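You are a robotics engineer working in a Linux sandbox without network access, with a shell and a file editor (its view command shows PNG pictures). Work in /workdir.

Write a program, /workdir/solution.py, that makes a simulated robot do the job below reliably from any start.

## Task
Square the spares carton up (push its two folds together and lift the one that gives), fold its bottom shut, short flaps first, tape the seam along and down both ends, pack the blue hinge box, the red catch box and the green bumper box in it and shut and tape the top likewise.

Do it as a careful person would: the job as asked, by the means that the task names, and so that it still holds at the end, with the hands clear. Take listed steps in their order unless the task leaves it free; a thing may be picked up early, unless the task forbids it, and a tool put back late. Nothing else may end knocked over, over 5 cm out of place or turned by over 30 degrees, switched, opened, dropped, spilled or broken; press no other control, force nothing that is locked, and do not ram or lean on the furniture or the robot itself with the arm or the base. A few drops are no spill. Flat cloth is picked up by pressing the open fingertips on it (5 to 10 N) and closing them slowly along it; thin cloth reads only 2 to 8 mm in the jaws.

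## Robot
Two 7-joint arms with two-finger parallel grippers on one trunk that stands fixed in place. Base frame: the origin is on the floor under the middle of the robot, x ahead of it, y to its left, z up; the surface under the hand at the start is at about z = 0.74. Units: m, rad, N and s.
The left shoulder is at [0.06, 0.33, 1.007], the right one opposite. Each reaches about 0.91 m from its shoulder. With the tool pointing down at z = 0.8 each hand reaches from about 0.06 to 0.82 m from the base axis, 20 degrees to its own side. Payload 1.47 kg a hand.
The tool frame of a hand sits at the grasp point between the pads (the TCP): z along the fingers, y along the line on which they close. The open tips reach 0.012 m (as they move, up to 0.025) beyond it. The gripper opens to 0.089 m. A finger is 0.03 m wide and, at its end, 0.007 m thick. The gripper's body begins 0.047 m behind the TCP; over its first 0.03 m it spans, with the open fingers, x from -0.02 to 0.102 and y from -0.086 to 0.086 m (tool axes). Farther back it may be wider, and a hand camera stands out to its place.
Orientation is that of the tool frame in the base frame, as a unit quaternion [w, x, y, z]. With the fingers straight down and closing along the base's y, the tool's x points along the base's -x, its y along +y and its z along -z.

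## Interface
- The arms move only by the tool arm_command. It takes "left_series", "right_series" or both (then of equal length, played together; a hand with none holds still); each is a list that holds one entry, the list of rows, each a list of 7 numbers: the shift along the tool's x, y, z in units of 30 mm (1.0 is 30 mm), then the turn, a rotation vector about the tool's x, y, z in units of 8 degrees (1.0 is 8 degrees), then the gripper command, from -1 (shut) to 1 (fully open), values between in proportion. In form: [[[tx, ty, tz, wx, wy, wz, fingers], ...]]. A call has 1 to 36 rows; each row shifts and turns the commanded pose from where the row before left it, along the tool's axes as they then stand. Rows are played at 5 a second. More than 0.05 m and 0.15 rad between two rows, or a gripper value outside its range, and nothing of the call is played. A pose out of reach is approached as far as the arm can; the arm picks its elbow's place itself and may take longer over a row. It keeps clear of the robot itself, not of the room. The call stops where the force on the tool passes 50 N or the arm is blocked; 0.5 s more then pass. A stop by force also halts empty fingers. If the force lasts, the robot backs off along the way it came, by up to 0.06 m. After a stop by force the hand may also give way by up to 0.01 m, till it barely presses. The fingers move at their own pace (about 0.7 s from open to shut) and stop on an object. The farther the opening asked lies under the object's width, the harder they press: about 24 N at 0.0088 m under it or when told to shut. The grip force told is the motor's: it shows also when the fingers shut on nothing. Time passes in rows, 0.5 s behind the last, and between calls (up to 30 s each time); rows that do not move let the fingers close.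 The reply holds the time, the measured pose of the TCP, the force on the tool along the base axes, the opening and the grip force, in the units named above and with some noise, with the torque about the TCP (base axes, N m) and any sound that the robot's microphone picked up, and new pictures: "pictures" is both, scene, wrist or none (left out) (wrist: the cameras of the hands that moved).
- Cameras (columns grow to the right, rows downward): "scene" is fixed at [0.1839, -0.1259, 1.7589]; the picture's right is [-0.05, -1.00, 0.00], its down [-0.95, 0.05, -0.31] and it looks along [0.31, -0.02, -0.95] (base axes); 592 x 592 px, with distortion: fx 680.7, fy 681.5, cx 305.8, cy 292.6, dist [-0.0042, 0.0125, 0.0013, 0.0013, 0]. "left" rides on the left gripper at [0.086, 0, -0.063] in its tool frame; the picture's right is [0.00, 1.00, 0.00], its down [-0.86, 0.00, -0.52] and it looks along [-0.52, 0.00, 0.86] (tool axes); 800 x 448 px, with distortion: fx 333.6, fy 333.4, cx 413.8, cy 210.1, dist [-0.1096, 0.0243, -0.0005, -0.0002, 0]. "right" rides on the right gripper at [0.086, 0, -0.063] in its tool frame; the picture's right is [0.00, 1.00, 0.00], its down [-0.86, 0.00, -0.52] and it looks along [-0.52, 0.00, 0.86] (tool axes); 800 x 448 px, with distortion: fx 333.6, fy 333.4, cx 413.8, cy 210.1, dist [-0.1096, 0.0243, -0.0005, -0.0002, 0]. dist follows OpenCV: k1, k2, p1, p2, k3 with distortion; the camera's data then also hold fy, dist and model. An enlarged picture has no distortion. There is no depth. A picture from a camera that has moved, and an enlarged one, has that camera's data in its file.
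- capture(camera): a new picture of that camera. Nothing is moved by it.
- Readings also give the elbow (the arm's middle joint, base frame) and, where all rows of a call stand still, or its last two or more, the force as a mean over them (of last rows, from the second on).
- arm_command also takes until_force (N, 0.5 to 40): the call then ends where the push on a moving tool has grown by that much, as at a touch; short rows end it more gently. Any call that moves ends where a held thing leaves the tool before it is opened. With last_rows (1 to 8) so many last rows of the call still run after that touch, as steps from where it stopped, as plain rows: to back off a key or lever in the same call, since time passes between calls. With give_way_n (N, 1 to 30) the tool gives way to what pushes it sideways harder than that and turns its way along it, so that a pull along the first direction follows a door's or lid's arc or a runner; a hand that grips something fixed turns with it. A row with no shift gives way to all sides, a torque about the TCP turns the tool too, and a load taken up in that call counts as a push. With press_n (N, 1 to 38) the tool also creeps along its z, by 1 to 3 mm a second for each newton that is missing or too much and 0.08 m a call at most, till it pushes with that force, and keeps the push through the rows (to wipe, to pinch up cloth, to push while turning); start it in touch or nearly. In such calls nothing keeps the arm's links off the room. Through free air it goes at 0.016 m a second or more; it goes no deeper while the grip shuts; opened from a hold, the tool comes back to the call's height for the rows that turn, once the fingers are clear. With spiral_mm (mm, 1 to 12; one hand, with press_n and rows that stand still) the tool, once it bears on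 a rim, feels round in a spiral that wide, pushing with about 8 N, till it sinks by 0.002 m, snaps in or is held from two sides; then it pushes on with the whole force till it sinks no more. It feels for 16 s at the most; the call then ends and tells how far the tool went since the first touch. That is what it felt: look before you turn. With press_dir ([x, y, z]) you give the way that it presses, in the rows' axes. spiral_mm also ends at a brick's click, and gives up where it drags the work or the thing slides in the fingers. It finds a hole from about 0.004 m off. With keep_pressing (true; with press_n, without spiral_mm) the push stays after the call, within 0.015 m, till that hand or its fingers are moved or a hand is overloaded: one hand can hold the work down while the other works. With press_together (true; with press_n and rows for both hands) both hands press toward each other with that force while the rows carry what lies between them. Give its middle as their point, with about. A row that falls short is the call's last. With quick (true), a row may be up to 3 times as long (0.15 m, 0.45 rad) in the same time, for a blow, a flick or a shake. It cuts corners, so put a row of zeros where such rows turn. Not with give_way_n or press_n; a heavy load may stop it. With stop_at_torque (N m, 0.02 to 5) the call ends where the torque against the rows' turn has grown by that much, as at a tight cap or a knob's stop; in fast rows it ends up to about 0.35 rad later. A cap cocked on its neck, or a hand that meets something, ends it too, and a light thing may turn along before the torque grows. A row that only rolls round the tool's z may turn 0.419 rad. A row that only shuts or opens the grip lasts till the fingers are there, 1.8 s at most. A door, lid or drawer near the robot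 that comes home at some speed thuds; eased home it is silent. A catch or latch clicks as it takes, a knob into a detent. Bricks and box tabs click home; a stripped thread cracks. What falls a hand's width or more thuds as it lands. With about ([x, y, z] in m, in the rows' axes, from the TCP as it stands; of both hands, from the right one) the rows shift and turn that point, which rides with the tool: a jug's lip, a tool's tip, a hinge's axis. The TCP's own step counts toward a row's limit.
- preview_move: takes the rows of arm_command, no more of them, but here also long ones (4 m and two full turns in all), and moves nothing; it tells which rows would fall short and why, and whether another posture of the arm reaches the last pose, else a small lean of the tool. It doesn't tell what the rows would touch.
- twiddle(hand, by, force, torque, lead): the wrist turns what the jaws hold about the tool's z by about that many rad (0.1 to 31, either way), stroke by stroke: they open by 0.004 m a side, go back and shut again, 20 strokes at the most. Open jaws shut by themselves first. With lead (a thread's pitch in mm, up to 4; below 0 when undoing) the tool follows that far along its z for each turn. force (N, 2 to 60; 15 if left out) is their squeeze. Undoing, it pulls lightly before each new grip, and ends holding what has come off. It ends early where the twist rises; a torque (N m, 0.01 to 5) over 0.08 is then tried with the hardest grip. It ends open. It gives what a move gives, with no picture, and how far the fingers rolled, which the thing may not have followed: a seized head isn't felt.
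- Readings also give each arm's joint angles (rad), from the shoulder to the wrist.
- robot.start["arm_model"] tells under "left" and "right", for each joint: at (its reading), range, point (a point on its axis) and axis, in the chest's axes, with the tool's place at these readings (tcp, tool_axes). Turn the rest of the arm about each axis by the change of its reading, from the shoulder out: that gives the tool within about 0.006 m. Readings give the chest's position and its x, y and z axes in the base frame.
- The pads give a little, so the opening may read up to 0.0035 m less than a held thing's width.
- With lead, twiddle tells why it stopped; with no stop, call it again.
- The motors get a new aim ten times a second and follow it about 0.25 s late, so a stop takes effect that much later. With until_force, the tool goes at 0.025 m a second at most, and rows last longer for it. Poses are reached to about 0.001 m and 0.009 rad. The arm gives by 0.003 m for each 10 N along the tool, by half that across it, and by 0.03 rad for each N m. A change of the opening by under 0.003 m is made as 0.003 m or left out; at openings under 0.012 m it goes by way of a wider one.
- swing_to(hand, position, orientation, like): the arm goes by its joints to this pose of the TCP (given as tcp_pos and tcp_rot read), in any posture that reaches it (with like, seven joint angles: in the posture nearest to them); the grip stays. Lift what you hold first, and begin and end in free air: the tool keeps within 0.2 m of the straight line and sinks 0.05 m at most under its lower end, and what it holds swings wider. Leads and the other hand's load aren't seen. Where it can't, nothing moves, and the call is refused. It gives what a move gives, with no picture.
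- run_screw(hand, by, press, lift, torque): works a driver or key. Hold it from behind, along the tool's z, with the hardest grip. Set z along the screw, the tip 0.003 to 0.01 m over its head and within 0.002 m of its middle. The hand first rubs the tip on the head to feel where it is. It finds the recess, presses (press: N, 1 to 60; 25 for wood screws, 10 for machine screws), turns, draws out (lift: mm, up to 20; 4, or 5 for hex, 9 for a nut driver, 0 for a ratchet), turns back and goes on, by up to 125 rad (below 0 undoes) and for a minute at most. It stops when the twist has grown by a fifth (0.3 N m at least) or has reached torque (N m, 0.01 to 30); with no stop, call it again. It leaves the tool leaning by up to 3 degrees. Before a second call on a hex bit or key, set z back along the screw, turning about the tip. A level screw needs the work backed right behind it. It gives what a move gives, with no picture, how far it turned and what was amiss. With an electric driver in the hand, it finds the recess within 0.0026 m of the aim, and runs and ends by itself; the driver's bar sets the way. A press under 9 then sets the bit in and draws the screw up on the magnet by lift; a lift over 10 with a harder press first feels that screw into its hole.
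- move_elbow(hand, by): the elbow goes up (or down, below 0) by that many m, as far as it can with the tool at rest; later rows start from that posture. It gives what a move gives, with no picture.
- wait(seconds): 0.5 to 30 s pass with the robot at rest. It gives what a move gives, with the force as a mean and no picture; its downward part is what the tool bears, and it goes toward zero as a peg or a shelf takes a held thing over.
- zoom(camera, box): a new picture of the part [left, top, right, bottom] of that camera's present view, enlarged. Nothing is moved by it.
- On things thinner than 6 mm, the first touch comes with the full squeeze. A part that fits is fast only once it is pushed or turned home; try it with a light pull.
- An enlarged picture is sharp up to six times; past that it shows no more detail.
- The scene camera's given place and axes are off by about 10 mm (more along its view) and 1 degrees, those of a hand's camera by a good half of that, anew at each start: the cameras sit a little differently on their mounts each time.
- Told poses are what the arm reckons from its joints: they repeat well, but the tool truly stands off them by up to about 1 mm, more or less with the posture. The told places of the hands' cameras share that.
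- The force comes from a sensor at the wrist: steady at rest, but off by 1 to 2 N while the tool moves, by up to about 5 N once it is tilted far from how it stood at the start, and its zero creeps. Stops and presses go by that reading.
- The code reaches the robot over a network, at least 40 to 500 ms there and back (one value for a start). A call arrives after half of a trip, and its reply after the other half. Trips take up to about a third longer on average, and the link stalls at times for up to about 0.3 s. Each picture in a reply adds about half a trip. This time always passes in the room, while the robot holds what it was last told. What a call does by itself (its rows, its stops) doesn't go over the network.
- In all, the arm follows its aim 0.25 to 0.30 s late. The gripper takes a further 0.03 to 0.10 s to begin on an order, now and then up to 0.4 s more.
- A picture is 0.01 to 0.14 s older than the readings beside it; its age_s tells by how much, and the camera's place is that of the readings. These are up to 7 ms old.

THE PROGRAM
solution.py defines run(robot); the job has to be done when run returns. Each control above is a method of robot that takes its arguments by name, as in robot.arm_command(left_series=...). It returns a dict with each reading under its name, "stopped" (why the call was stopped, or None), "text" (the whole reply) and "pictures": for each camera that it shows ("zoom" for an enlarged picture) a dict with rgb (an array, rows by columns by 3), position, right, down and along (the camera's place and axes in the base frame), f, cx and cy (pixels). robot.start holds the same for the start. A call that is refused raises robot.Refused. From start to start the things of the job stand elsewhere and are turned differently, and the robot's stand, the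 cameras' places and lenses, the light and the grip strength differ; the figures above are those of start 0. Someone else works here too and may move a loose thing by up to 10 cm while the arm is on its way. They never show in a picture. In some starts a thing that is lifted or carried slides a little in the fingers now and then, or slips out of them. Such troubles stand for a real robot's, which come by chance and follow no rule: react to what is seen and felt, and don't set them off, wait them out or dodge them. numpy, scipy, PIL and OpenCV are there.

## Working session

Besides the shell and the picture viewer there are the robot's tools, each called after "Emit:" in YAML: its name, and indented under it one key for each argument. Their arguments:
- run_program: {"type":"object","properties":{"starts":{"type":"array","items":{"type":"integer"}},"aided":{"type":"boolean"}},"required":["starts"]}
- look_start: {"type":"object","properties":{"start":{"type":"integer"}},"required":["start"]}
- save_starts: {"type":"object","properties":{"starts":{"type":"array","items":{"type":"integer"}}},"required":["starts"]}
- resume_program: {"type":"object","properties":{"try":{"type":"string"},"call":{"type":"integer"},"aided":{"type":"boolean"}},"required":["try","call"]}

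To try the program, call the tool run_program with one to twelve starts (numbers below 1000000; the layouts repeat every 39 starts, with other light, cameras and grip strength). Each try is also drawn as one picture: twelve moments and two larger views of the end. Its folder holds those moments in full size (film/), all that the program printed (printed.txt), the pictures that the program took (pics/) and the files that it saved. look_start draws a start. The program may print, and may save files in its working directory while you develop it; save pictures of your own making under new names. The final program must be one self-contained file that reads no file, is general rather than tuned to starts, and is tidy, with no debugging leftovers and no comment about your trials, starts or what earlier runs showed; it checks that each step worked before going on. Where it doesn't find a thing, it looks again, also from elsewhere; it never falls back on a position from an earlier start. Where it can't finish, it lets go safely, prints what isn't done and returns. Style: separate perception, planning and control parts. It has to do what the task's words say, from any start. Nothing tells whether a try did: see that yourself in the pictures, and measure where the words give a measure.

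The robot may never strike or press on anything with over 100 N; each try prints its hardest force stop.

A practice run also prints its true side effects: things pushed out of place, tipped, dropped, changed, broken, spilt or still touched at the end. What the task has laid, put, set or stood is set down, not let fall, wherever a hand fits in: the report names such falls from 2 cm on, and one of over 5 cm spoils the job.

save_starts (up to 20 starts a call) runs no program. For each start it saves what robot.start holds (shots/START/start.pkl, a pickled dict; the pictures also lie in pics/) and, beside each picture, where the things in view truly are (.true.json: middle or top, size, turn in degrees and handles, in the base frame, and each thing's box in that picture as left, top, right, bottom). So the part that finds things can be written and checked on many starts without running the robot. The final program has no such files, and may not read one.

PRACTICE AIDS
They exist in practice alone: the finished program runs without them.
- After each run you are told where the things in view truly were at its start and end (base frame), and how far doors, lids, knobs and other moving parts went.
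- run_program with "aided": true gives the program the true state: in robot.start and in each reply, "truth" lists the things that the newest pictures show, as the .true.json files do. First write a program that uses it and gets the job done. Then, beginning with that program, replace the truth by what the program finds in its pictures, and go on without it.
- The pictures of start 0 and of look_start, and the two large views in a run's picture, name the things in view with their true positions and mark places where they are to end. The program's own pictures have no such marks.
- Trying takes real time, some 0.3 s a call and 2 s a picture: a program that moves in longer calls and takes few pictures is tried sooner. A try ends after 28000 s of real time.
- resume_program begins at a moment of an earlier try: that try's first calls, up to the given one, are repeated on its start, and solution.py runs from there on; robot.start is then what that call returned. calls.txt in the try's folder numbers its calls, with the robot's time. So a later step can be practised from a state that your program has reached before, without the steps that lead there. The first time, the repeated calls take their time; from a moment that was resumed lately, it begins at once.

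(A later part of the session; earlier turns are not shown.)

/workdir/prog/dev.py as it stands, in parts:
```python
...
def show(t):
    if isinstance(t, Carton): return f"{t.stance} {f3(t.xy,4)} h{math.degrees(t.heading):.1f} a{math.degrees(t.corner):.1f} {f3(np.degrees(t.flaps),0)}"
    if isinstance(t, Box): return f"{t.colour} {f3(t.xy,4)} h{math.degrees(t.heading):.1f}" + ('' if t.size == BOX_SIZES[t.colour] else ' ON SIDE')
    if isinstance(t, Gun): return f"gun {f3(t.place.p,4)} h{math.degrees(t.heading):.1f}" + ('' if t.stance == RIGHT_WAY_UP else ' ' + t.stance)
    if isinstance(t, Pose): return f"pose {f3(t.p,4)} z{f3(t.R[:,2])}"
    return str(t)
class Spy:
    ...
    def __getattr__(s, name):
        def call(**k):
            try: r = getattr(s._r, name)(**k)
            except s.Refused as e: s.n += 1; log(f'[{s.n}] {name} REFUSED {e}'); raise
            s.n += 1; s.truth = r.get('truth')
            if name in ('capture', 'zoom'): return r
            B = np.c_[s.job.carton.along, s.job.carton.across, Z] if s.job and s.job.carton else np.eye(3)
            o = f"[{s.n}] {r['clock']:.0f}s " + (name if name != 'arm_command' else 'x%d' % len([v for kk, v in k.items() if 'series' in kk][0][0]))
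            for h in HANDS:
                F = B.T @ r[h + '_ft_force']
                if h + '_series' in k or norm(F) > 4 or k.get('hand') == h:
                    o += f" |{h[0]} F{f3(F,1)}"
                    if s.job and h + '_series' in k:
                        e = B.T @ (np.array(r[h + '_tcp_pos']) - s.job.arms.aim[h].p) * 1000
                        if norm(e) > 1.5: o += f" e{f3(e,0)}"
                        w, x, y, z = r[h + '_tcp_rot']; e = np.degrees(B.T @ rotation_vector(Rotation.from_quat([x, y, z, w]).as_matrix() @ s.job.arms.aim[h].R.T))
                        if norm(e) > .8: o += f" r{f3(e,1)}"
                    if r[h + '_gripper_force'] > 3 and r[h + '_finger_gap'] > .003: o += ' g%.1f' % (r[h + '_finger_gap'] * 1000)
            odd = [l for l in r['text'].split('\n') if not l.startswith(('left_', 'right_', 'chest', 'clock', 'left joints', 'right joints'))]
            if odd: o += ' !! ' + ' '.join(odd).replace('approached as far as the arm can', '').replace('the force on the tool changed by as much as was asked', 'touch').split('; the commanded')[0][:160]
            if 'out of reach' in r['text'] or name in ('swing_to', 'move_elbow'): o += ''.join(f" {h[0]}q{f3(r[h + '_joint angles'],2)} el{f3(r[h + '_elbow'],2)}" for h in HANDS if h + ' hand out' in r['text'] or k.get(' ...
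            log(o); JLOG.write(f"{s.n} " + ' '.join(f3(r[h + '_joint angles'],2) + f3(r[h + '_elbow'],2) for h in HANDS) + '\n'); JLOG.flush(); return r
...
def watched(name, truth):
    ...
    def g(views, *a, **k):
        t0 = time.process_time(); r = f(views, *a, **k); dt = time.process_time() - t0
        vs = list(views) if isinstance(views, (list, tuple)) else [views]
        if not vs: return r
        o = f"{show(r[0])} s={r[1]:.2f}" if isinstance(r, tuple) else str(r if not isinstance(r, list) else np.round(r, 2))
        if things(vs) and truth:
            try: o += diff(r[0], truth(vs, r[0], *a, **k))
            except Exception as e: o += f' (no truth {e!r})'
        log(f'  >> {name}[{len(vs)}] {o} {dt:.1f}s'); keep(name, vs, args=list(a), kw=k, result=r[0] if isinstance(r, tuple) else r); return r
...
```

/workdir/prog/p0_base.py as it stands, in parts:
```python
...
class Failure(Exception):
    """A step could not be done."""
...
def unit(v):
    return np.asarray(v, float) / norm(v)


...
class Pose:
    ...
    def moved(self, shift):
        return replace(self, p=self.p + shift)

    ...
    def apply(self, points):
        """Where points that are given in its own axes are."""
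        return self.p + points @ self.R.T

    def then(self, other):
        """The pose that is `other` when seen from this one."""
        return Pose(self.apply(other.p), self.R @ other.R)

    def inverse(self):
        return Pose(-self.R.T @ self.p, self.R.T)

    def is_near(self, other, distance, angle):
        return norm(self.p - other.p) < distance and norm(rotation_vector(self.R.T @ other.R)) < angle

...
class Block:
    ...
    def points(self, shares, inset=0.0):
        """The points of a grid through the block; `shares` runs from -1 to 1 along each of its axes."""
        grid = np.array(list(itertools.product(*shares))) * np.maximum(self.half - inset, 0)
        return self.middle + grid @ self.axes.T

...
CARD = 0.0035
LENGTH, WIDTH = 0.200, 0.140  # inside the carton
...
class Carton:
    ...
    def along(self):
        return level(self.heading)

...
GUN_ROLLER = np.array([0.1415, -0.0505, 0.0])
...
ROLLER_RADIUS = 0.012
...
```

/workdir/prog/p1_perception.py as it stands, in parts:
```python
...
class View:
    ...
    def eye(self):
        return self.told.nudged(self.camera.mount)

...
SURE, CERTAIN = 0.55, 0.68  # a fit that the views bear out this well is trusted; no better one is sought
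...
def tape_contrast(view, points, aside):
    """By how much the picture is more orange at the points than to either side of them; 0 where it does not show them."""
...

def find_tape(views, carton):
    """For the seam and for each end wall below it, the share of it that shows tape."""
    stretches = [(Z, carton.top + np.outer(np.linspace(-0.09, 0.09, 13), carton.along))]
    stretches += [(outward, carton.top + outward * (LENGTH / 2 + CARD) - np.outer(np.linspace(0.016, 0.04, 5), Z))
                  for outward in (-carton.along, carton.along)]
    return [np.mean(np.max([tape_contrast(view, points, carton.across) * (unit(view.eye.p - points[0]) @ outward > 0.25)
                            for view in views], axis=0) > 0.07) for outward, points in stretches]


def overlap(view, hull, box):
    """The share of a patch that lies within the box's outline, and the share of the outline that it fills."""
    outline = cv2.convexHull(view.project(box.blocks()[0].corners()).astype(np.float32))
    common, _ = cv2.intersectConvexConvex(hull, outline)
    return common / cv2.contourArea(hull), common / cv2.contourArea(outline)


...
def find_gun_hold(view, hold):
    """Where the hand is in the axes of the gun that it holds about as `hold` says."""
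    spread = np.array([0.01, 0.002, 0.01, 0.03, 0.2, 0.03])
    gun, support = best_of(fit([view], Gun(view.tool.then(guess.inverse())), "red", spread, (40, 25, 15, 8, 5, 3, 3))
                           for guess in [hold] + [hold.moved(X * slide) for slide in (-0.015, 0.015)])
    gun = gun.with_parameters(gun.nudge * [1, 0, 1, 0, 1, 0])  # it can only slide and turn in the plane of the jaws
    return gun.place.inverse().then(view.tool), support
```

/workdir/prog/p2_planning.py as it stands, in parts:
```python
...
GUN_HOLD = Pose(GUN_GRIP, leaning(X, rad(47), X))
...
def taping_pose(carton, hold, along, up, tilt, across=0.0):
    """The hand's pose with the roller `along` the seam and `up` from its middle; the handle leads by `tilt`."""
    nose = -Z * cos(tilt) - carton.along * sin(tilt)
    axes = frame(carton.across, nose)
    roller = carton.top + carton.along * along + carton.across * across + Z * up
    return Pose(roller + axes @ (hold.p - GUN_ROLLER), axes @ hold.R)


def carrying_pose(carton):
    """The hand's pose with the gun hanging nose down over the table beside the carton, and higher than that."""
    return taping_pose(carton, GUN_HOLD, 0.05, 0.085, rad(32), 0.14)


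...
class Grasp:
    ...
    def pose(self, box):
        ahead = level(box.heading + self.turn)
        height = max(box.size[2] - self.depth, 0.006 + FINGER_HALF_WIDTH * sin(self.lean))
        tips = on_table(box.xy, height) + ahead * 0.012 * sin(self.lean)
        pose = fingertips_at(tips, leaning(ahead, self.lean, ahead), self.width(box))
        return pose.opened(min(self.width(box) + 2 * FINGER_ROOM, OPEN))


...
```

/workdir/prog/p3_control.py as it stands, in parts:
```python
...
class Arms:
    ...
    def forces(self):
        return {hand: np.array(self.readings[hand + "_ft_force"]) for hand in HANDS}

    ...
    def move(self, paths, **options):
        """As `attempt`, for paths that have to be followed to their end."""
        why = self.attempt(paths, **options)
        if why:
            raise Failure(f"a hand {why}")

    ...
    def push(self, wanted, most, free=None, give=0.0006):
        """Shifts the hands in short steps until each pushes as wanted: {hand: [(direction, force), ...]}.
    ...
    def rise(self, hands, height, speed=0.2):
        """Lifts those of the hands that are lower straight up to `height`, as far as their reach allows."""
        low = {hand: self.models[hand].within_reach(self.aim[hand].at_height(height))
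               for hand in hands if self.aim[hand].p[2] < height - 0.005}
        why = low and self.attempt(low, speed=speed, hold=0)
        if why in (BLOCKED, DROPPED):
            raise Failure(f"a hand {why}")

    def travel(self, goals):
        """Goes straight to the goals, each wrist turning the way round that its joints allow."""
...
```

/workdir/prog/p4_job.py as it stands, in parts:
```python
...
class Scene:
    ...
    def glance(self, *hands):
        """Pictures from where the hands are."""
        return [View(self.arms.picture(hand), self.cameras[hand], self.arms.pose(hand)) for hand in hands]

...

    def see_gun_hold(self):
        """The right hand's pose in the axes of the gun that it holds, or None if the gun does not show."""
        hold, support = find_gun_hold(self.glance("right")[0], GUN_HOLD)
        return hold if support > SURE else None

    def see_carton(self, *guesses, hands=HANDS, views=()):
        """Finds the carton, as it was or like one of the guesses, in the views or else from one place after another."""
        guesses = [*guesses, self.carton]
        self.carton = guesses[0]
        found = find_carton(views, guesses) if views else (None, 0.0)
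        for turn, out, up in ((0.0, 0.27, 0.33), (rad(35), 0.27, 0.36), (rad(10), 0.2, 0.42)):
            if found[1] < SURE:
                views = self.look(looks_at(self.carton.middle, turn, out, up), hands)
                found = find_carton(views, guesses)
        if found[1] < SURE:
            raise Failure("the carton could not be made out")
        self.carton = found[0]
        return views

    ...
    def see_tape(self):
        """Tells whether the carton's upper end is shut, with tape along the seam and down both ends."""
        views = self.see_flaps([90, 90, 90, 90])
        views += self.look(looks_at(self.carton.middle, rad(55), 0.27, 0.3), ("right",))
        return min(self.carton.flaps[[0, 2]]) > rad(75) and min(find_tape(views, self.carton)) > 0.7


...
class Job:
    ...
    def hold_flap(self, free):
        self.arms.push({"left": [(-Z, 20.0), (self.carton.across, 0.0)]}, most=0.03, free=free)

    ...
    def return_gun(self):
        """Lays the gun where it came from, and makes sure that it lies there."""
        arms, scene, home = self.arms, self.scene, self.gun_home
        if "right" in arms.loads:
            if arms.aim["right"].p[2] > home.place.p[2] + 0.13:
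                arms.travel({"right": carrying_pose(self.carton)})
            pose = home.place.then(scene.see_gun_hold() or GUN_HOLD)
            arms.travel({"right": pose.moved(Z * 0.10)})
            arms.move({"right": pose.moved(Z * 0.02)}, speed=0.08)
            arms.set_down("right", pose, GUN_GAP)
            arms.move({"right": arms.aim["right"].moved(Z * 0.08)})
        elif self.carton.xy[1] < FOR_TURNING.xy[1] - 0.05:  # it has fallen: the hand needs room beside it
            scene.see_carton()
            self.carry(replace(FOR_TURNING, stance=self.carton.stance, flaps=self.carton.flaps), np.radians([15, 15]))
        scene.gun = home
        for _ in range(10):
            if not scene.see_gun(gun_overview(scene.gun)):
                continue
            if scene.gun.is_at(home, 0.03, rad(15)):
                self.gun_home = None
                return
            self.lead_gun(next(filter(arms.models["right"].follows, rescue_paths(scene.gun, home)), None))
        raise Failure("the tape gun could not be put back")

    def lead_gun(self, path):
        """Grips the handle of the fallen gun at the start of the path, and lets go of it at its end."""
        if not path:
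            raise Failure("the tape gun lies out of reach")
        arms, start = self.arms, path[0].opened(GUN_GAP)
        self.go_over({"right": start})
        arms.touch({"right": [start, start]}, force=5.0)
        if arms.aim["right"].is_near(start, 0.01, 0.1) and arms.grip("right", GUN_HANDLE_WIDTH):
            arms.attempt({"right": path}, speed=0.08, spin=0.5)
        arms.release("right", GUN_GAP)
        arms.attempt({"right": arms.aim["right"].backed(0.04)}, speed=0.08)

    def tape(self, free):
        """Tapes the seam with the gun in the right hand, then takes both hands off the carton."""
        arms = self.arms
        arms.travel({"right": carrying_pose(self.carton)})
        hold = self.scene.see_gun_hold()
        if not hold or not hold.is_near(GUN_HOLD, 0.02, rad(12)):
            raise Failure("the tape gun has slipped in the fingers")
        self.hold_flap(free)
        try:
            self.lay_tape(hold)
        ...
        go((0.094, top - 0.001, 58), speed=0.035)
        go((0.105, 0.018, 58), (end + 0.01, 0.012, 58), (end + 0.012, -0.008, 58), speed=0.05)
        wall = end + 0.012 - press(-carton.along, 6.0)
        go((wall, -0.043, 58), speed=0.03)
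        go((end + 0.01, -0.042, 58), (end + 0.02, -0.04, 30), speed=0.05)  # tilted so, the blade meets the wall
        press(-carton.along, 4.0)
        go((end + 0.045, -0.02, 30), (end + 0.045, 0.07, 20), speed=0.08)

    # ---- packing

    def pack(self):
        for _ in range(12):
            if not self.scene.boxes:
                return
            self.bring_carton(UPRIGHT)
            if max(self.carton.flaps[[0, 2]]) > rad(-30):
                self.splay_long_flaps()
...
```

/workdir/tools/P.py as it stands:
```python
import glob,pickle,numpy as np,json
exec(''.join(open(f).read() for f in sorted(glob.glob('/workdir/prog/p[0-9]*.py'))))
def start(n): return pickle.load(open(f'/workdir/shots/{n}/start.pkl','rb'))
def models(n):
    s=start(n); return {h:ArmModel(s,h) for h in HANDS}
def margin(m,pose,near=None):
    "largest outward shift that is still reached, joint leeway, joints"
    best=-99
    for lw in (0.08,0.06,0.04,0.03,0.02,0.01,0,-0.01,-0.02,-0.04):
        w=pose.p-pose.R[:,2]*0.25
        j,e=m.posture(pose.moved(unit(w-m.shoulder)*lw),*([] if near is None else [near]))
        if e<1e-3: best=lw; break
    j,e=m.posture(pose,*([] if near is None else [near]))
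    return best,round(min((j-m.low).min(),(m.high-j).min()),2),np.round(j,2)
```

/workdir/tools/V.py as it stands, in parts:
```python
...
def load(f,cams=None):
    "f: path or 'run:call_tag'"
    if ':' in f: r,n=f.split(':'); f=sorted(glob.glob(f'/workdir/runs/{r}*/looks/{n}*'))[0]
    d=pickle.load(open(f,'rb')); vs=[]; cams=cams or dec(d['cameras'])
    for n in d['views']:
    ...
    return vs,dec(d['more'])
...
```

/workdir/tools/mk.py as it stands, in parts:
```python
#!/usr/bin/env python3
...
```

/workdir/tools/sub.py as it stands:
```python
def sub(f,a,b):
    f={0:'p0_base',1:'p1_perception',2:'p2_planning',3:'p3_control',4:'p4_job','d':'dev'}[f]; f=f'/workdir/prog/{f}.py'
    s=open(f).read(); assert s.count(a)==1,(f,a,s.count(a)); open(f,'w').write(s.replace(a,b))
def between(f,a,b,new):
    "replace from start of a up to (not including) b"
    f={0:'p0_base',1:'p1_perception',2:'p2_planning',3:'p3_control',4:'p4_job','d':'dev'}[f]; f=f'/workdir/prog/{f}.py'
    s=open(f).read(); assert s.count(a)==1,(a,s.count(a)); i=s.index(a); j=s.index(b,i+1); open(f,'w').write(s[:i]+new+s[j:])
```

```bash
cd /workdir; python3 tools/tp.py 070 061; grep -o 'right_gripper_force[^,]*' -r runs/070_start98/calls.txt | head -3; head -c 600 runs/070_start98/calls.txt
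```

```text
070 bottom up ###....###############.......................... ##############################..................
070 upright #############################################... ################################################
070 bottom up ################################................ ###############################.................
070 upright ################################################ ################################################
070 bottom up ##############################.................. ###############################.................
070 upright ################################################ ################################################
070 bottom up ################################................ ###############################.................
070 upright ################################################ ################################################
061 bottom up ################################................ ################################................
061 upright ################################################ ################################################
1 4.5 s swing_to
2 5.5 s arm_command
3 9.3 s swing_to
4 10.3 s arm_command
5 10.5 s capture
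6 10.8 s capture
7 18.4 s arm_command
8 18.5 s capture
9 18.8 s capture
10 21.6 s arm_command
11 21.7 s capture
12 22.0 s capture
13 46.7 s arm_command
14 51.5 s arm_command
15 52.5 s arm_command
16 52.6 s capture
17 54.0 s arm_command
18 56.7 s arm_command
19 56.8 s capture
20 58.6 s arm_command
21 60.0 s arm_command
22 61.0 s arm_command
23 63.1 s arm_command
24 64.3 s arm_command
25 68.4 s arm_command
26 69.9 s arm_command
27 71.5 s arm_command
28 71.6 s capture
29 75.3 s arm_command
30 76.6 s arm_co
```

View /workdir/out/m.png

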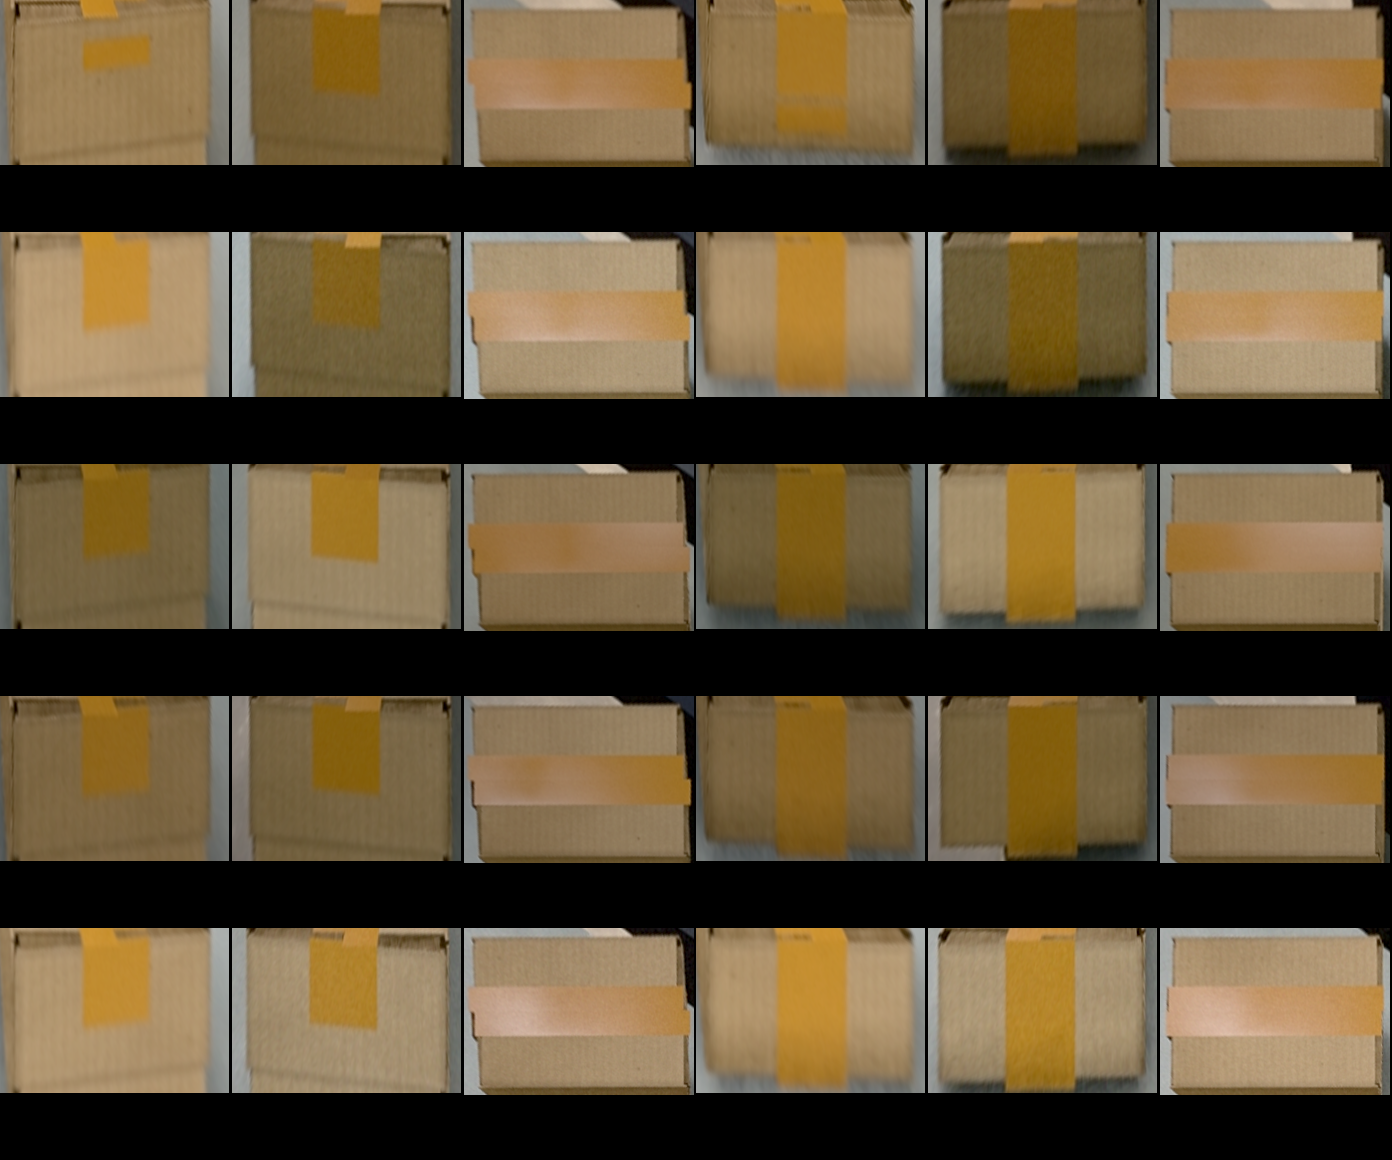

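```bash
cd /workdir; cat > /tmp/e.py <<'EOF'
exec(open('/workdir/tools/sub.py').read())
between(1,'def find_tape(views, carton):','def overlap(view, hull, box):','''def find_tape(views, carton):
    """For the seam and for each end wall below it, the length that shows no tape."""
    step = 0.002
    stretches = [(Z, carton.top + np.outer(np.arange(-0.09, 0.091, step), carton.along))]
    stretches += [(outward, carton.top + outward * (LENGTH / 2 + CARD) - np.outer(np.arange(0.008, 0.041, step), Z))
                  for outward in (-carton.along, carton.along)]
    contrasts = [np.max([tape_contrast(view, points, carton.across) * (unit(view.eye.p - points[0]) @ outward > 0.25)
                         for view in views], axis=0) for outward, points in stretches]
    return [step * np.sum(contrast < 0.07) for contrast in contrasts]


''')
sub(4,"and min(find_tape(views, self.carton)) > 0.7","and max(find_tape(views, self.carton)) < 0.005")
between(4,'    def see_gun_hold(self):','    def see_carton(self','''    def see_gun_hold(self, last=GUN_HOLD):
        """The right hand's pose in the axes of the gun that it holds, or None if the gun does not show."""
        hold, support = find_gun_hold(self.glance("right")[0], last)
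        return hold if support > SURE else None

''')
between(4,'''        arms.travel({"right": carrying_pose(self.carton)})
        hold = self.scene.see_gun_hold()
        if not hold or not hold.is_near(GUN_HOLD, 0.02''','    # ---- packing','''        arms.travel({"right": carrying_pose(self.carton)})
        hold = self.checked_hold(GUN_HOLD)
        self.hold_flap(free)
        try:
            self.lay_tape(hold)
        finally:
            arms.rise(("right",), carrying_pose(self.carton).p[2], speed=0.06)
            arms.travel({"right": carrying_pose(self.carton)})
            arms.move({"left": arms.aim["left"].moved(Z * 0.04)}, speed=0.05)

    def checked_hold(self, last):
        """How the gun lies in the fingers now."""
        hold = self.scene.see_gun_hold(last)
        if not hold or not hold.is_near(GUN_HOLD, 0.025, rad(12)):
            raise Failure("the tape gun has slipped in the fingers")
        return hold

    def lay_tape(self, hold):
        """Rolls up the far end, along the seam and down the near end, and cuts the tape there."""
        arms, carton = self.arms, self.carton
        end = LENGTH / 2 + CARD + ROLLER_RADIUS

        def go(*stations, speed):
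            """Takes the roller through stations: along the seam, up from it, and the gun's tilt in degrees."""
            arms.move({"right": [taping_pose(carton, hold, along, up, rad(tilt)) for along, up, tilt in stations]},
                      speed=speed, spin=0.4)

        def press(way, force, give, free=None):
            """Presses the roller on the carton, and tells how far it had to go."""
            before = arms.aim["right"].p
            arms.push({"right": [(way, force)]}, most=0.035, free=free, give=give)
            return (arms.aim["right"].p - before) @ way

        go((-end - 0.015, 0.07, 20), speed=0.15)
        hold = self.checked_hold(hold)
        go((-end - 0.015, 0.0, 8), (-end - 0.012, -0.03, 2), (-end - 0.005, -0.044, 0), speed=0.08)
        wall = -end - 0.005 + press(carton.along, 5.8, 0.0015)
        felt = (arms.pose("right").then(hold.inverse()).apply(GUN_ROLLER) - carton.top) @ carton.along
        go((wall, -0.005, 6), speed=0.03)
        carton = replace(carton, xy=carton.xy + carton.along[:2] * np.clip(felt + end - 0.003, -0.008, 0.008))
        go((-end - 0.006, 0.0, 8), (-end - 0.006, 0.065, 20), (-0.089, 0.065, 20), speed=0.08)
        hold, free = self.checked_hold(hold), arms.forces()
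        go((-0.089, 0.014, 20), speed=0.04)  # the roller brings the right-hand flap down
        top = 0.014 - press(-Z, 10.0, 0.0006, free)
        go((-0.05, top, 27), (0.0, top, 38), speed=0.035)
        top -= press(-Z, 7.5, 0.0007, free)  # the gun gives more as it tilts
        go((0.05, top, 50), speed=0.035)
        top -= press(-Z, 6.2, 0.0009, free)
        go((0.094, top - 0.001, 58), speed=0.035)
        go((0.105, 0.018, 58), speed=0.05)
        hold = self.checked_hold(hold)
        go((end + 0.01, 0.012, 58), (end + 0.012, -0.008, 58), speed=0.05)
        wall = end + 0.012 - press(-carton.along, 6.0, 0.0009)
        go((wall, -0.043, 58), speed=0.03)
        go((end + 0.01, -0.042, 58), (end + 0.02, -0.04, 30), speed=0.05)  # tilted so, the blade meets the wall
        press(-carton.along, 4.0, 0.0009)
        go((end + 0.045, -0.02, 30), (end + 0.045, 0.07, 20), speed=0.08)

''')
sub('d',"o += ' g%.1f' % (r[h + '_finger_gap'] * 1000)","o += ' g%.1f' % (r[h + '_finger_gap'] * 1000) + '/%.0f' % r[h + '_gripper_force']")
sub('d',"np.round(r, 2)","np.round(r, 3)")
EOF
python3 /tmp/e.py; cat > /tmp/t.py <<'EOF'
exec(open('/workdir/tools/V.py').read())
for f in sorted(glob.glob('/workdir/runs/0[67]*/looks/*find_tape*')):
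    vs,m=load(f); carton=m['args'][0]
    step=.002
    stretches = [(Z, carton.top + np.outer(np.arange(-0.09, 0.091, step), carton.along))]
    stretches += [(outward, carton.top + outward * (LENGTH / 2 + CARD) - np.outer(np.arange(0.008, 0.041, step), Z)) for outward in (-carton.along, carton.along)]
    c=[np.max([tape_contrast(view, points, carton.across) * (unit(view.eye.p - points[0]) @ outward > 0.25) for view in vs], axis=0) for outward, points in stretches]
    print(f.split('/')[3],np.round(find_tape(vs,carton),3),[round(float(x.min()),2) for x in c],[round(float(np.median(x)),2) for x in c])
EOF
python3 /tmp/t.py; grep -n -E '^-- (tape|lay_tape)' runs/070_start98/log.txt runs/070_start109/log.txt
```

```text
060_start29 [0. 0. 0.] [0.45, 0.64, 0.72] [0.53, 0.66, 0.74]
061_start66 [0. 0. 0.] [0.59, 0.6, 0.59] [0.62, 0.6, 0.66]
061_start66 [0. 0. 0.] [0.59, 0.62, 0.66] [0.63, 0.63, 0.7]
070_start109 [0.    0.008 0.   ] [0.76, 0.0, 0.74] [0.81, 0.4, 0.77]
070_start109 [0. 0. 0.] [0.77, 0.58, 0.64] [0.81, 0.59, 0.67]
070_start82 [0. 0. 0.] [0.76, 0.6, 0.53] [0.8, 0.61, 0.55]
070_start82 [0. 0. 0.] [0.77, 0.6, 0.56] [0.8, 0.63, 0.59]
070_start85 [0. 0. 0.] [0.67, 0.68, 0.74] [0.75, 0.73, 0.75]
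070_start85 [0. 0. 0.] [0.63, 0.7, 0.73] [0.77, 0.71, 0.74]
070_start98 [0. 0. 0.] [0.74, 0.58, 0.85] [0.77, 0.61, 0.87]
070_start98 [0. 0. 0.] [0.74, 0.59, 0.83] [0.78, 0.62, 0.87]
runs/070_start98/log.txt:170:-- tape @152
runs/070_start98/log.txt:173:-- lay_tape pose (-0.0595,-0.0170,0.0076) z(0.736,-0.000,-0.677) @154
runs/070_start98/log.txt:269:-- tape @244
runs/070_start98/log.txt:272:-- lay_tape pose (-0.0592,-0.0170,0.0077) z(0.740,0.000,-0.672) @246
runs/070_start98/log.txt:557:-- tape @484
runs/070_start98/log.txt:562:-- lay_tape pose (-0.0592,-0.0170,0.0079) z(0.738,0.000,-0.674) @488
runs/070_start109/log.txt:187:-- tape @165
runs/070_start109/log.txt:190:-- lay_tape pose (-0.0572,-0.0170,0.0032) z(0.739,0.000,-0.674) @167
runs/070_start109/log.txt:410:-- tape @360
runs/070_start109/log.txt:414:-- lay_tape pose (-0.0594,-0.0170,0.0031) z(0.736,0.000,-0.677) @363
```

```bash
cd /workdir; cat > /tmp/e.py <<'EOF'
exec(open('/workdir/tools/sub.py').read())
sub(1,"np.sum(contrast < 0.07)","np.sum(contrast < 0.2)")
EOF
python3 /tmp/e.py; python3 /tmp/t.py | cut -c1-40; python3 tools/mk.py -r 6
```

```text
060_start29 [0. 0. 0.] [0.45, 0.64, 0.72
061_start66 [0. 0. 0.] [0.59, 0.6, 0.59]
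061_start66 [0. 0. 0.] [0.59, 0.62, 0.66
070_start109 [0.    0.014 0.   ] [0.76, 
070_start109 [0. 0. 0.] [0.77, 0.58, 0.6
070_start82 [0. 0. 0.] [0.76, 0.6, 0.53]
070_start82 [0. 0. 0.] [0.77, 0.6, 0.56]
070_start85 [0. 0. 0.] [0.67, 0.68, 0.74
070_start85 [0. 0. 0.] [0.63, 0.7, 0.73]
070_start98 [0. 0. 0.] [0.74, 0.58, 0.85
070_start98 [0. 0. 0.] [0.74, 0.59, 0.83
built 2198
```

Emit:
run_program:
  starts: [117,118,119,122,123,125]
  aided: true

```text
start 117: the program ran to its end; ended at 960 s after 445 calls; force stops 0; side effects: none; picture: runs/071_start117/film.png
truly, at the start (base frame, m): spares carton middle [0.454, -0.173, 0.742], turned 161.0 degrees; blue hinge box middle [0.481, 0.006, 0.758], turned -152.0 degrees; spares carton inside top [0.468, -0.13, 0.813], turned 161.0 degrees; red catch box middle [0.578, 0.165, 0.759], turned 147.0 degrees; green bumper box middle [0.65, -0.047, 0.754], turned 19.0 degrees; spares carton left top flap middle [0.456, -0.26, 0.748], turned to 0.0 degrees (shut 90.0, open 0.0); spares carton left wall middle [0.482, -0.182, 0.748], turned to 2.0 degrees (shut 90.0, open 0.0); spares carton front top flap middle [0.426, -0.254, 0.742], turned to 0.0 degrees (shut 90.0, open 0.0); spares carton back top flap middle [0.293, -0.209, 0.751], turned to 0.0 degrees (shut 90.0, open 0.0); spares carton back wall middle [0.321, -0.127, 0.751], turned to 178.0 degrees (shut 90.0, open 0.0); spares carton left bottom flap middle [0.509, -0.104, 0.748], turned to 0.0 degrees (shut 90.0, open 0.0); spares carton front bottom flap middle [0.481, -0.091, 0.742], turned to 0.0 degrees (shut 90.0, open 0.0); spares carton back bottom flap middle [0.349, -0.046, 0.751], turned to 0.0 degrees (shut 90.0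, open 0.0)
truly, at the end (base frame, m): spares carton middle [0.512, -0.234, 0.792], turned -128.0 degrees; spares carton inside top [0.455, -0.191, 0.748], turned -128.0 degrees; spares carton right top flap middle [0.413, -0.244, 0.839], turned to 90.0 degrees (shut 90.0, open 0.0); spares carton right wall middle [0.392, -0.272, 0.792], turned to 89.0 degrees (shut 90.0, open 0.0); spares carton front top flap middle [0.484, -0.213, 0.843], turned to 90.2 degrees (shut 90.0, open 0.0); spares carton back top flap middle [0.425, -0.17, 0.843], turned to 90.3 degrees (shut 90.0, open 0.0); spares carton right bottom flap middle [0.413, -0.244, 0.745], turned to 89.7 degrees (shut 90.0, open 0.0); spares carton left top flap middle [0.495, -0.139, 0.839], turned to 90.0 degrees (shut 90.0, open 0.0); spares carton back wall middle [0.396, -0.149, 0.792], turned to 91.0 degrees (shut 90.0, open 0.0); red tape gun middle [0.53, -0.631, 0.769], turned 26.0 degrees; spares carton front bottom flap middle [0.484, -0.213, 0.742], turned to 90.0 degrees (shut 90.0, open 0.0); spares carton back bottom flap middle [0.425, -0.17, 0.742], turned to 90.0 degrees (shut 90.0, open 0.0); spares carton left wall middle [0.516, -0.111, 0.792], turned to 89.0 degrees (shut 90.0, open 0.0); spares carton left bottom flap middle [0.495, -0.139, 0.745], turned to 89.7 degrees (shut 90.0, open 0.0)
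truly, parts that move: spares carton left top flap turns from 90 (shut) to 0 (open) degrees: 0 at the start, 0 to 140.9 on the way, 90 at the end; spares carton left wall turns from 90 (shut) to 0 (open) degrees: 2 at the start, 2 to 134.7 on the way, 89 at the end; spares carton front top flap turns from 90 (shut) to 0 (open) degrees: 0 at the start, -87.6 to 90.3 on the way, 90.2 at the end; spares carton back top flap turns from 90 (shut) to 0 (open) degrees: 0 at the start, -88.6 to 90.3 on the way, 90.3 at the end; spares carton back wall turns from 90 (shut) to 0 (open) degrees: 178 at the start, 45.3 to 178 on the way, 91 at the end; spares carton left bottom flap turns from 90 (shut) to 0 (open) degrees: 0 at the start, 0 to 143.6 on the way, 89.7 at the end; spares carton front bottom flap turns from 90 (shut) to 0 (open) degrees: 0 at the start, -0.1 to 90.3 on the way, 90 at the end; spares carton back bottom flap turns from 90 (shut) to 0 (open) degrees: 0 at the start, 0 to 90.4 on the way, 90 at the end
retry @285 a hand lost what it held | pack>pack_box>go_over>go_over>travel
finished @445

start 118: the program ran to its end; ended at 934 s after 400 calls; force stops 0; side effects: none; picture: runs/071_start118/film.png
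truly, at the start (base frame, m): spares carton middle [0.59, -0.112, 0.742], turned -78.0 degrees; blue hinge box middle [0.642, 0.242, 0.758], turned -125.0 degrees; spares carton inside top [0.546, -0.121, 0.813], turned -78.0 degrees; red catch box middle [0.759, 0.272, 0.759], turned 149.0 degrees; green bumper box middle [0.694, 0.061, 0.754], turned 129.0 degrees; spares carton front bottom flap middle [0.505, -0.13, 0.742], turned to 0.0 degrees (shut 90.0, open 0.0); spares carton left bottom flap middle [0.503, -0.099, 0.748], turned to 0.0 degrees (shut 90.0, open 0.0); spares carton back bottom flap middle [0.534, -0.267, 0.751], turned to 0.0 degrees (shut 90.0, open 0.0); spares carton left wall middle [0.584, -0.083, 0.748], turned to 2.0 degrees (shut 90.0, open 0.0); spares carton back wall middle [0.618, -0.249, 0.751], turned to 178.0 degrees (shut 90.0, open 0.0); spares carton left top flap middle [0.664, -0.066, 0.748], turned to 0.0 degrees (shut 90.0, open 0.0); spares carton front top flap middle [0.674, -0.094, 0.742], turned to 0.0 degrees (shut 90.0, open 0.0); spares carton back top flap middle [0.703, -0.231, 0.751], turned to 0.0 degrees (shut 90.0, open 0.0)
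truly, at the end (base frame, m): spares carton middle [0.512, -0.234, 0.792], turned -128.0 degrees; spares carton right top flap middle [0.414, -0.242, 0.839], turned to 90.0 degrees (shut 90.0, open 0.0); spares carton right wall middle [0.392, -0.271, 0.792], turned to 89.0 degrees (shut 90.0, open 0.0); spares carton front top flap middle [0.484, -0.212, 0.843], turned to 90.3 degrees (shut 90.0, open 0.0); spares carton back top flap middle [0.426, -0.169, 0.843], turned to 90.3 degrees (shut 90.0, open 0.0); spares carton left top flap middle [0.496, -0.139, 0.839], turned to 90.0 degrees (shut 90.0, open 0.0); spares carton back wall middle [0.397, -0.147, 0.792], turned to 91.0 degrees (shut 90.0, open 0.0); spares carton left wall middle [0.517, -0.11, 0.792], turned to 89.0 degrees (shut 90.0, open 0.0)
truly, parts that move: spares carton front bottom flap turns from 90 (shut) to 0 (open) degrees: 0 at the start, 0 to 90.3 on the way, 90 at the end; spares carton left bottom flap turns from 90 (shut) to 0 (open) degrees: 0 at the start, 0 to 144.3 on the way, 89.7 at the end; spares carton back bottom flap turns from 90 (shut) to 0 (open) degrees: 0 at the start, 0 to 90.4 on the way, 90 at the end; spares carton left wall turns from 90 (shut) to 0 (open) degrees: 2 at the start, 2 to 135 on the way, 89 at the end; spares carton back wall turns from 90 (shut) to 0 (open) degrees: 178 at the start, 45 to 178 on the way, 91 at the end; spares carton left top flap turns from 90 (shut) to 0 (open) degrees: 0 at the start, 0 to 140.9 on the way, 90 at the end; spares carton front top flap turns from 90 (shut) to 0 (open) degrees: 0 at the start, -89 to 90.3 on the way, 90.3 at the end; spares carton back top flap turns from 90 (shut) to 0 (open) degrees: 0 at the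 start, -89.8 to 90.3 on the way, 90.3 at the end
finished @400

start 119: the program ran to its end; ended at 969 s after 408 calls; force stops 0; side effects: none; picture: runs/071_start119/film.png
truly, at the start (base frame, m): spares carton middle [0.549, -0.235, 0.742], turned -137.0 degrees; blue hinge box middle [0.638, 0.032, 0.758], turned -37.0 degrees; spares carton inside top [0.519, -0.202, 0.813], turned -137.0 degrees; red catch box middle [0.712, 0.138, 0.759], turned -170.0 degrees; green bumper box middle [0.511, 0.075, 0.754], turned -41.0 degrees; spares carton back bottom flap middle [0.388, -0.267, 0.751], turned to 0.0 degrees (shut 90.0, open 0.0); spares carton right bottom flap middle [0.369, -0.29, 0.744], turned to -0.0 degrees (shut 90.0, open 0.0); spares carton back wall middle [0.447, -0.33, 0.751], turned to 178.0 degrees (shut 90.0, open 0.0); spares carton front bottom flap middle [0.49, -0.171, 0.742], turned to 0.0 degrees (shut 90.0, open 0.0); spares carton back top flap middle [0.506, -0.393, 0.751], turned to 0.0 degrees (shut 90.0, open 0.0); spares carton left bottom flap middle [0.515, -0.154, 0.748], turned to 0.0 degrees (shut 90.0, open 0.0); spares carton left wall middle [0.571, -0.214, 0.748], turned to 2.0 degrees (shut 90.0, open 0.0); spares carton front top flap middle [0.608, -0.298, 0.742], turned to 0.0 degrees (shut 90.0, open 0.0); spares carton left top flap middle [0.628, -0.274, 0.748], turned to 0.0 degrees (shut 90.0, open 0.0)
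truly, at the end (base frame, m): spares carton middle [0.491, -0.221, 0.792], turned -128.0 degrees; spares carton right top flap middle [0.393, -0.23, 0.839], turned to 90.0 degrees (shut 90.0, open 0.0); spares carton right wall middle [0.371, -0.258, 0.792], turned to 89.0 degrees (shut 90.0, open 0.0); spares carton front top flap middle [0.463, -0.199, 0.843], turned to 90.2 degrees (shut 90.0, open 0.0); spares carton back top flap middle [0.405, -0.156, 0.843], turned to 90.3 degrees (shut 90.0, open 0.0); spares carton left top flap middle [0.475, -0.126, 0.839], turned to 90.0 degrees (shut 90.0, open 0.0); spares carton back wall middle [0.376, -0.134, 0.792], turned to 91.0 degrees (shut 90.0, open 0.0); spares carton left wall middle [0.496, -0.098, 0.792], turned to 89.0 degrees (shut 90.0, open 0.0)
truly, parts that move: spares carton back bottom flap turns from 90 (shut) to 0 (open) degrees: 0 at the start, -1.5 to 90.4 on the way, 90 at the end; spares carton right bottom flap turns from 90 (shut) to 0 (open) degrees: -0 at the start, -0 to 149.8 on the way, 89.7 at the end; spares carton back wall turns from 90 (shut) to 0 (open) degrees: 178 at the start, 45 to 178 on the way, 91 at the end; spares carton front bottom flap turns from 90 (shut) to 0 (open) degrees: 0 at the start, -1.5 to 90.3 on the way, 90 at the end; spares carton back top flap turns from 90 (shut) to 0 (open) degrees: 0 at the start, -87.9 to 90.3 on the way, 90.3 at the end; spares carton left bottom flap turns from 90 (shut) to 0 (open) degrees: 0 at the start, 0 to 145 on the way, 89.7 at the end; spares carton left wall turns from 90 (shut) to 0 (open) degrees: 2 at the start, 2 to 135 on the way, 89 at the end; spares carton front top flap turns from 90 (shut) to 0 (open) degrees: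 0 at the start, -88.5 to 90.3 on the way, 90.2 at the end
finished @408

start 122: the program ran to its end; ended at 680 s after 334 calls; force stops 0; side effects: none; picture: runs/071_start122/film.png
truly, at the start (base frame, m): spares carton middle [0.595, -0.088, 0.742], turned -104.0 degrees; blue hinge box middle [0.663, 0.1, 0.758], turned -59.0 degrees; spares carton inside top [0.552, -0.077, 0.813], turned -104.0 degrees; red catch box middle [0.77, 0.173, 0.759], turned 117.0 degrees; green bumper box middle [0.652, 0.214, 0.754], turned -99.0 degrees; spares carton back bottom flap middle [0.478, -0.203, 0.751], turned to 0.0 degrees (shut 90.0, open 0.0); spares carton back wall middle [0.562, -0.224, 0.751], turned to 178.0 degrees (shut 90.0, open 0.0); spares carton front bottom flap middle [0.511, -0.067, 0.742], turned to 0.0 degrees (shut 90.0, open 0.0); spares carton left bottom flap middle [0.522, -0.039, 0.748], turned to 0.0 degrees (shut 90.0, open 0.0); spares carton left wall middle [0.602, -0.059, 0.748], turned to 2.0 degrees (shut 90.0, open 0.0); spares carton back top flap middle [0.646, -0.244, 0.751], turned to 0.0 degrees (shut 90.0, open 0.0); spares carton front top flap middle [0.679, -0.108, 0.742], turned to 0.0 degrees (shut 90.0, open 0.0); spares carton left top flap middle [0.682, -0.078, 0.748], turned to 0.0 degrees (shut 90.0, open 0.0)
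truly, at the end (base frame, m): spares carton middle [0.512, -0.231, 0.792], turned -129.0 degrees; blue hinge box middle [0.488, -0.143, 0.765], turned -37.0 degrees; spares carton inside top [0.456, -0.186, 0.748], turned -129.0 degrees; red catch box middle [0.694, 0.182, 0.759], turned 99.0 degrees; green bumper box middle [0.644, 0.309, 0.754], turned 10.0 degrees; spares carton right top flap middle [0.39, -0.268, 0.875], turned to -0.0 degrees (shut 90.0, open 0.0); spares carton front top flap middle [0.533, -0.248, 0.866], turned to -50.8 degrees (shut 90.0, open 0.0); spares carton back top flap middle [0.374, -0.128, 0.865], turned to -51.3 degrees (shut 90.0, open 0.0); spares carton right wall middle [0.39, -0.268, 0.792], turned to 87.4 degrees (shut 90.0, open 0.0); spares carton left top flap middle [0.517, -0.108, 0.875], turned to 0.0 degrees (shut 90.0, open 0.0); spares carton back wall middle [0.396, -0.146, 0.792], turned to 92.6 degrees (shut 90.0, open 0.0); spares carton right bottom flap middle [0.411, -0.239, 0.746], turned to 89.9 degrees (shut 90.0, open 0.0); spares carton front bottom flap middle [0.484, -0.208, 0.742], turned to 90.2 degrees (shut 90.0, open 0.0); spares carton left wall middle [0.517, -0.108, 0.792], turned to 87.4 degrees (shut 90.0, open 0.0); spares carton back bottom flap middle [0.423, -0.168, 0.742], turned to 90.0 degrees (shut 90.0, open 0.0); spares carton left bottom flap middle [0.496, -0.137, 0.746], turned to 89.8 degrees (shut 90.0, open 0.0)
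truly, parts that move: spares carton back bottom flap turns from 90 (shut) to 0 (open) degrees: 0 at the start, 0 to 90.4 on the way, 90 at the end; spares carton back wall turns from 90 (shut) to 0 (open) degrees: 178 at the start, 45 to 178 on the way, 92.6 at the end; spares carton front bottom flap turns from 90 (shut) to 0 (open) degrees: 0 at the start, 0 to 90.3 on the way, 90.2 at the end; spares carton left bottom flap turns from 90 (shut) to 0 (open) degrees: 0 at the start, 0 to 149.8 on the way, 89.8 at the end; spares carton left wall turns from 90 (shut) to 0 (open) degrees: 2 at the start, 2 to 135 on the way, 87.4 at the end; spares carton back top flap turns from 90 (shut) to 0 (open) degrees: 0 at the start, -89.5 to 2.8 on the way, -51.3 at the end; spares carton front top flap turns from 90 (shut) to 0 (open) degrees: 0 at the start, -88.7 to 1.2 on the way, -50.8 at the end; spares carton left top flap turns from 90 (shut) to 0 (open) degrees: 0 at the start, 0 to 0 on the way, 0 at the end
retry @281 the blue box is not seen in the carton | pack>pack_box
retry @298 the blue box was nowhere to be seen | see_boxes>search
retry @316 the blue box was nowhere to be seen | see_boxes>search
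retry @332 the blue box was nowhere to be seen | see_boxes>search
FAILED Failure('the blue box was nowhere to be seen') see_boxes>search

start 123: the program ran to its end; ended at 935 s after 416 calls; force stops 0; side effects: none; picture: runs/071_start123/film.png
truly, at the start (base frame, m): spares carton middle [0.534, -0.175, 0.742], turned -98.0 degrees; blue hinge box middle [0.59, 0.009, 0.758], turned -94.0 degrees; spares carton inside top [0.49, -0.17, 0.813], turned -98.0 degrees; red catch box middle [0.449, 0.078, 0.759], turned -25.0 degrees; green bumper box middle [0.743, 0.12, 0.754], turned -127.0 degrees; spares carton back bottom flap middle [0.43, -0.303, 0.751], turned to 0.0 degrees (shut 90.0, open 0.0); spares carton back wall middle [0.516, -0.314, 0.751], turned to 178.0 degrees (shut 90.0, open 0.0); spares carton front bottom flap middle [0.449, -0.164, 0.742], turned to 0.0 degrees (shut 90.0, open 0.0); spares carton left bottom flap middle [0.457, -0.135, 0.748], turned to 0.0 degrees (shut 90.0, open 0.0); spares carton left wall middle [0.538, -0.146, 0.748], turned to 2.0 degrees (shut 90.0, open 0.0); spares carton back top flap middle [0.601, -0.325, 0.751], turned to 0.0 degrees (shut 90.0, open 0.0); spares carton front top flap middle [0.62, -0.187, 0.742], turned to 0.0 degrees (shut 90.0, open 0.0); spares carton left top flap middle [0.62, -0.156, 0.748], turned to 0.0 degrees (shut 90.0, open 0.0)
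truly, at the end (base frame, m): spares carton middle [0.51, -0.237, 0.792], turned -127.0 degrees; spares carton right top flap middle [0.412, -0.247, 0.839], turned to 90.0 degrees (shut 90.0, open 0.0); spares carton right wall middle [0.391, -0.276, 0.792], turned to 89.0 degrees (shut 90.0, open 0.0); spares carton front top flap middle [0.482, -0.216, 0.843], turned to 90.3 degrees (shut 90.0, open 0.0); spares carton back top flap middle [0.423, -0.174, 0.843], turned to 90.3 degrees (shut 90.0, open 0.0); spares carton left top flap middle [0.492, -0.142, 0.839], turned to 90.0 degrees (shut 90.0, open 0.0); spares carton back wall middle [0.394, -0.153, 0.792], turned to 91.0 degrees (shut 90.0, open 0.0); spares carton left wall middle [0.513, -0.113, 0.792], turned to 89.0 degrees (shut 90.0, open 0.0); red tape gun middle [0.624, -0.63, 0.769], turned 33.0 degrees
truly, parts that move: spares carton back bottom flap turns from 90 (shut) to 0 (open) degrees: 0 at the start, 0 to 90.4 on the way, 90 at the end; spares carton back wall turns from 90 (shut) to 0 (open) degrees: 178 at the start, 45.2 to 178 on the way, 91 at the end; spares carton front bottom flap turns from 90 (shut) to 0 (open) degrees: 0 at the start, 0 to 90.3 on the way, 90 at the end; spares carton left bottom flap turns from 90 (shut) to 0 (open) degrees: 0 at the start, 0 to 147.3 on the way, 89.7 at the end; spares carton left wall turns from 90 (shut) to 0 (open) degrees: 2 at the start, 2 to 134.8 on the way, 89 at the end; spares carton back top flap turns from 90 (shut) to 0 (open) degrees: 0 at the start, -87.9 to 90.3 on the way, 90.3 at the end; spares carton front top flap turns from 90 (shut) to 0 (open) degrees: 0 at the start, -87.2 to 90.3 on the way, 90.3 at the end; spares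 carton left top flap turns from 90 (shut) to 0 (open) degrees: 0 at the start, 0 to 140.9 on the way, 90 at the end
finished @416

start 125: the program ran to its end; ended at 878 s after 403 calls; force stops 0; side effects: none; picture: runs/071_start125/film.png
truly, at the start (base frame, m): spares carton middle [0.643, -0.171, 0.742], turned -94.0 degrees; blue hinge box middle [0.463, 0.015, 0.758], turned -164.0 degrees; spares carton inside top [0.598, -0.169, 0.813], turned -94.0 degrees; red catch box middle [0.714, 0.213, 0.759], turned -61.0 degrees; green bumper box middle [0.654, 0.016, 0.754], turned -41.0 degrees; spares carton back bottom flap middle [0.548, -0.306, 0.751], turned to 0.0 degrees (shut 90.0, open 0.0); spares carton right bottom flap middle [0.55, -0.336, 0.744], turned to -0.0 degrees (shut 90.0, open 0.0); spares carton front bottom flap middle [0.557, -0.166, 0.742], turned to 0.0 degrees (shut 90.0, open 0.0); spares carton left bottom flap middle [0.562, -0.136, 0.748], turned to 0.0 degrees (shut 90.0, open 0.0); spares carton back wall middle [0.634, -0.311, 0.751], turned to 178.0 degrees (shut 90.0, open 0.0); spares carton left wall middle [0.645, -0.141, 0.748], turned to 2.0 degrees (shut 90.0, open 0.0)
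truly, at the end (base frame, m): spares carton middle [0.514, -0.236, 0.792], turned -127.0 degrees; spares carton right top flap middle [0.416, -0.246, 0.839], turned to 89.9 degrees (shut 90.0, open 0.0); spares carton right wall middle [0.395, -0.275, 0.792], turned to 89.0 degrees (shut 90.0, open 0.0); spares carton front top flap middle [0.486, -0.214, 0.843], turned to 90.2 degrees (shut 90.0, open 0.0); spares carton back top flap middle [0.426, -0.173, 0.843], turned to 90.2 degrees (shut 90.0, open 0.0); spares carton left top flap middle [0.496, -0.141, 0.839], turned to 89.9 degrees (shut 90.0, open 0.0); spares carton back wall middle [0.398, -0.151, 0.792], turned to 91.0 degrees (shut 90.0, open 0.0); red tape gun middle [0.613, -0.496, 0.769], turned 20.0 degrees; spares carton left wall middle [0.517, -0.112, 0.792], turned to 89.0 degrees (shut 90.0, open 0.0)
truly, parts that move: spares carton back bottom flap turns from 90 (shut) to 0 (open) degrees: 0 at the start, 0 to 90.3 on the way, 90 at the end; spares carton right bottom flap turns from 90 (shut) to 0 (open) degrees: -0 at the start, -0 to 143.4 on the way, 89.7 at the end; spares carton front bottom flap turns from 90 (shut) to 0 (open) degrees: 0 at the start, 0 to 90.3 on the way, 90 at the end; spares carton left bottom flap turns from 90 (shut) to 0 (open) degrees: 0 at the start, 0 to 149.8 on the way, 89.7 at the end; spares carton back wall turns from 90 (shut) to 0 (open) degrees: 178 at the start, 45.7 to 178 on the way, 91 at the end; spares carton left wall turns from 90 (shut) to 0 (open) degrees: 2 at the start, 2 to 134.3 on the way, 89 at the end; spares carton back top flap turns from 90 (shut) to 0 (open) degrees: 0 at the start, -88.4 to 90.2 on the way, 90.2 at the end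; spares carton front top flap turns from 90 (shut) to 0 (open) degrees: 0 at the start, -88.4 to 90.3 on the way, 90.2 at the end
finished @403
```

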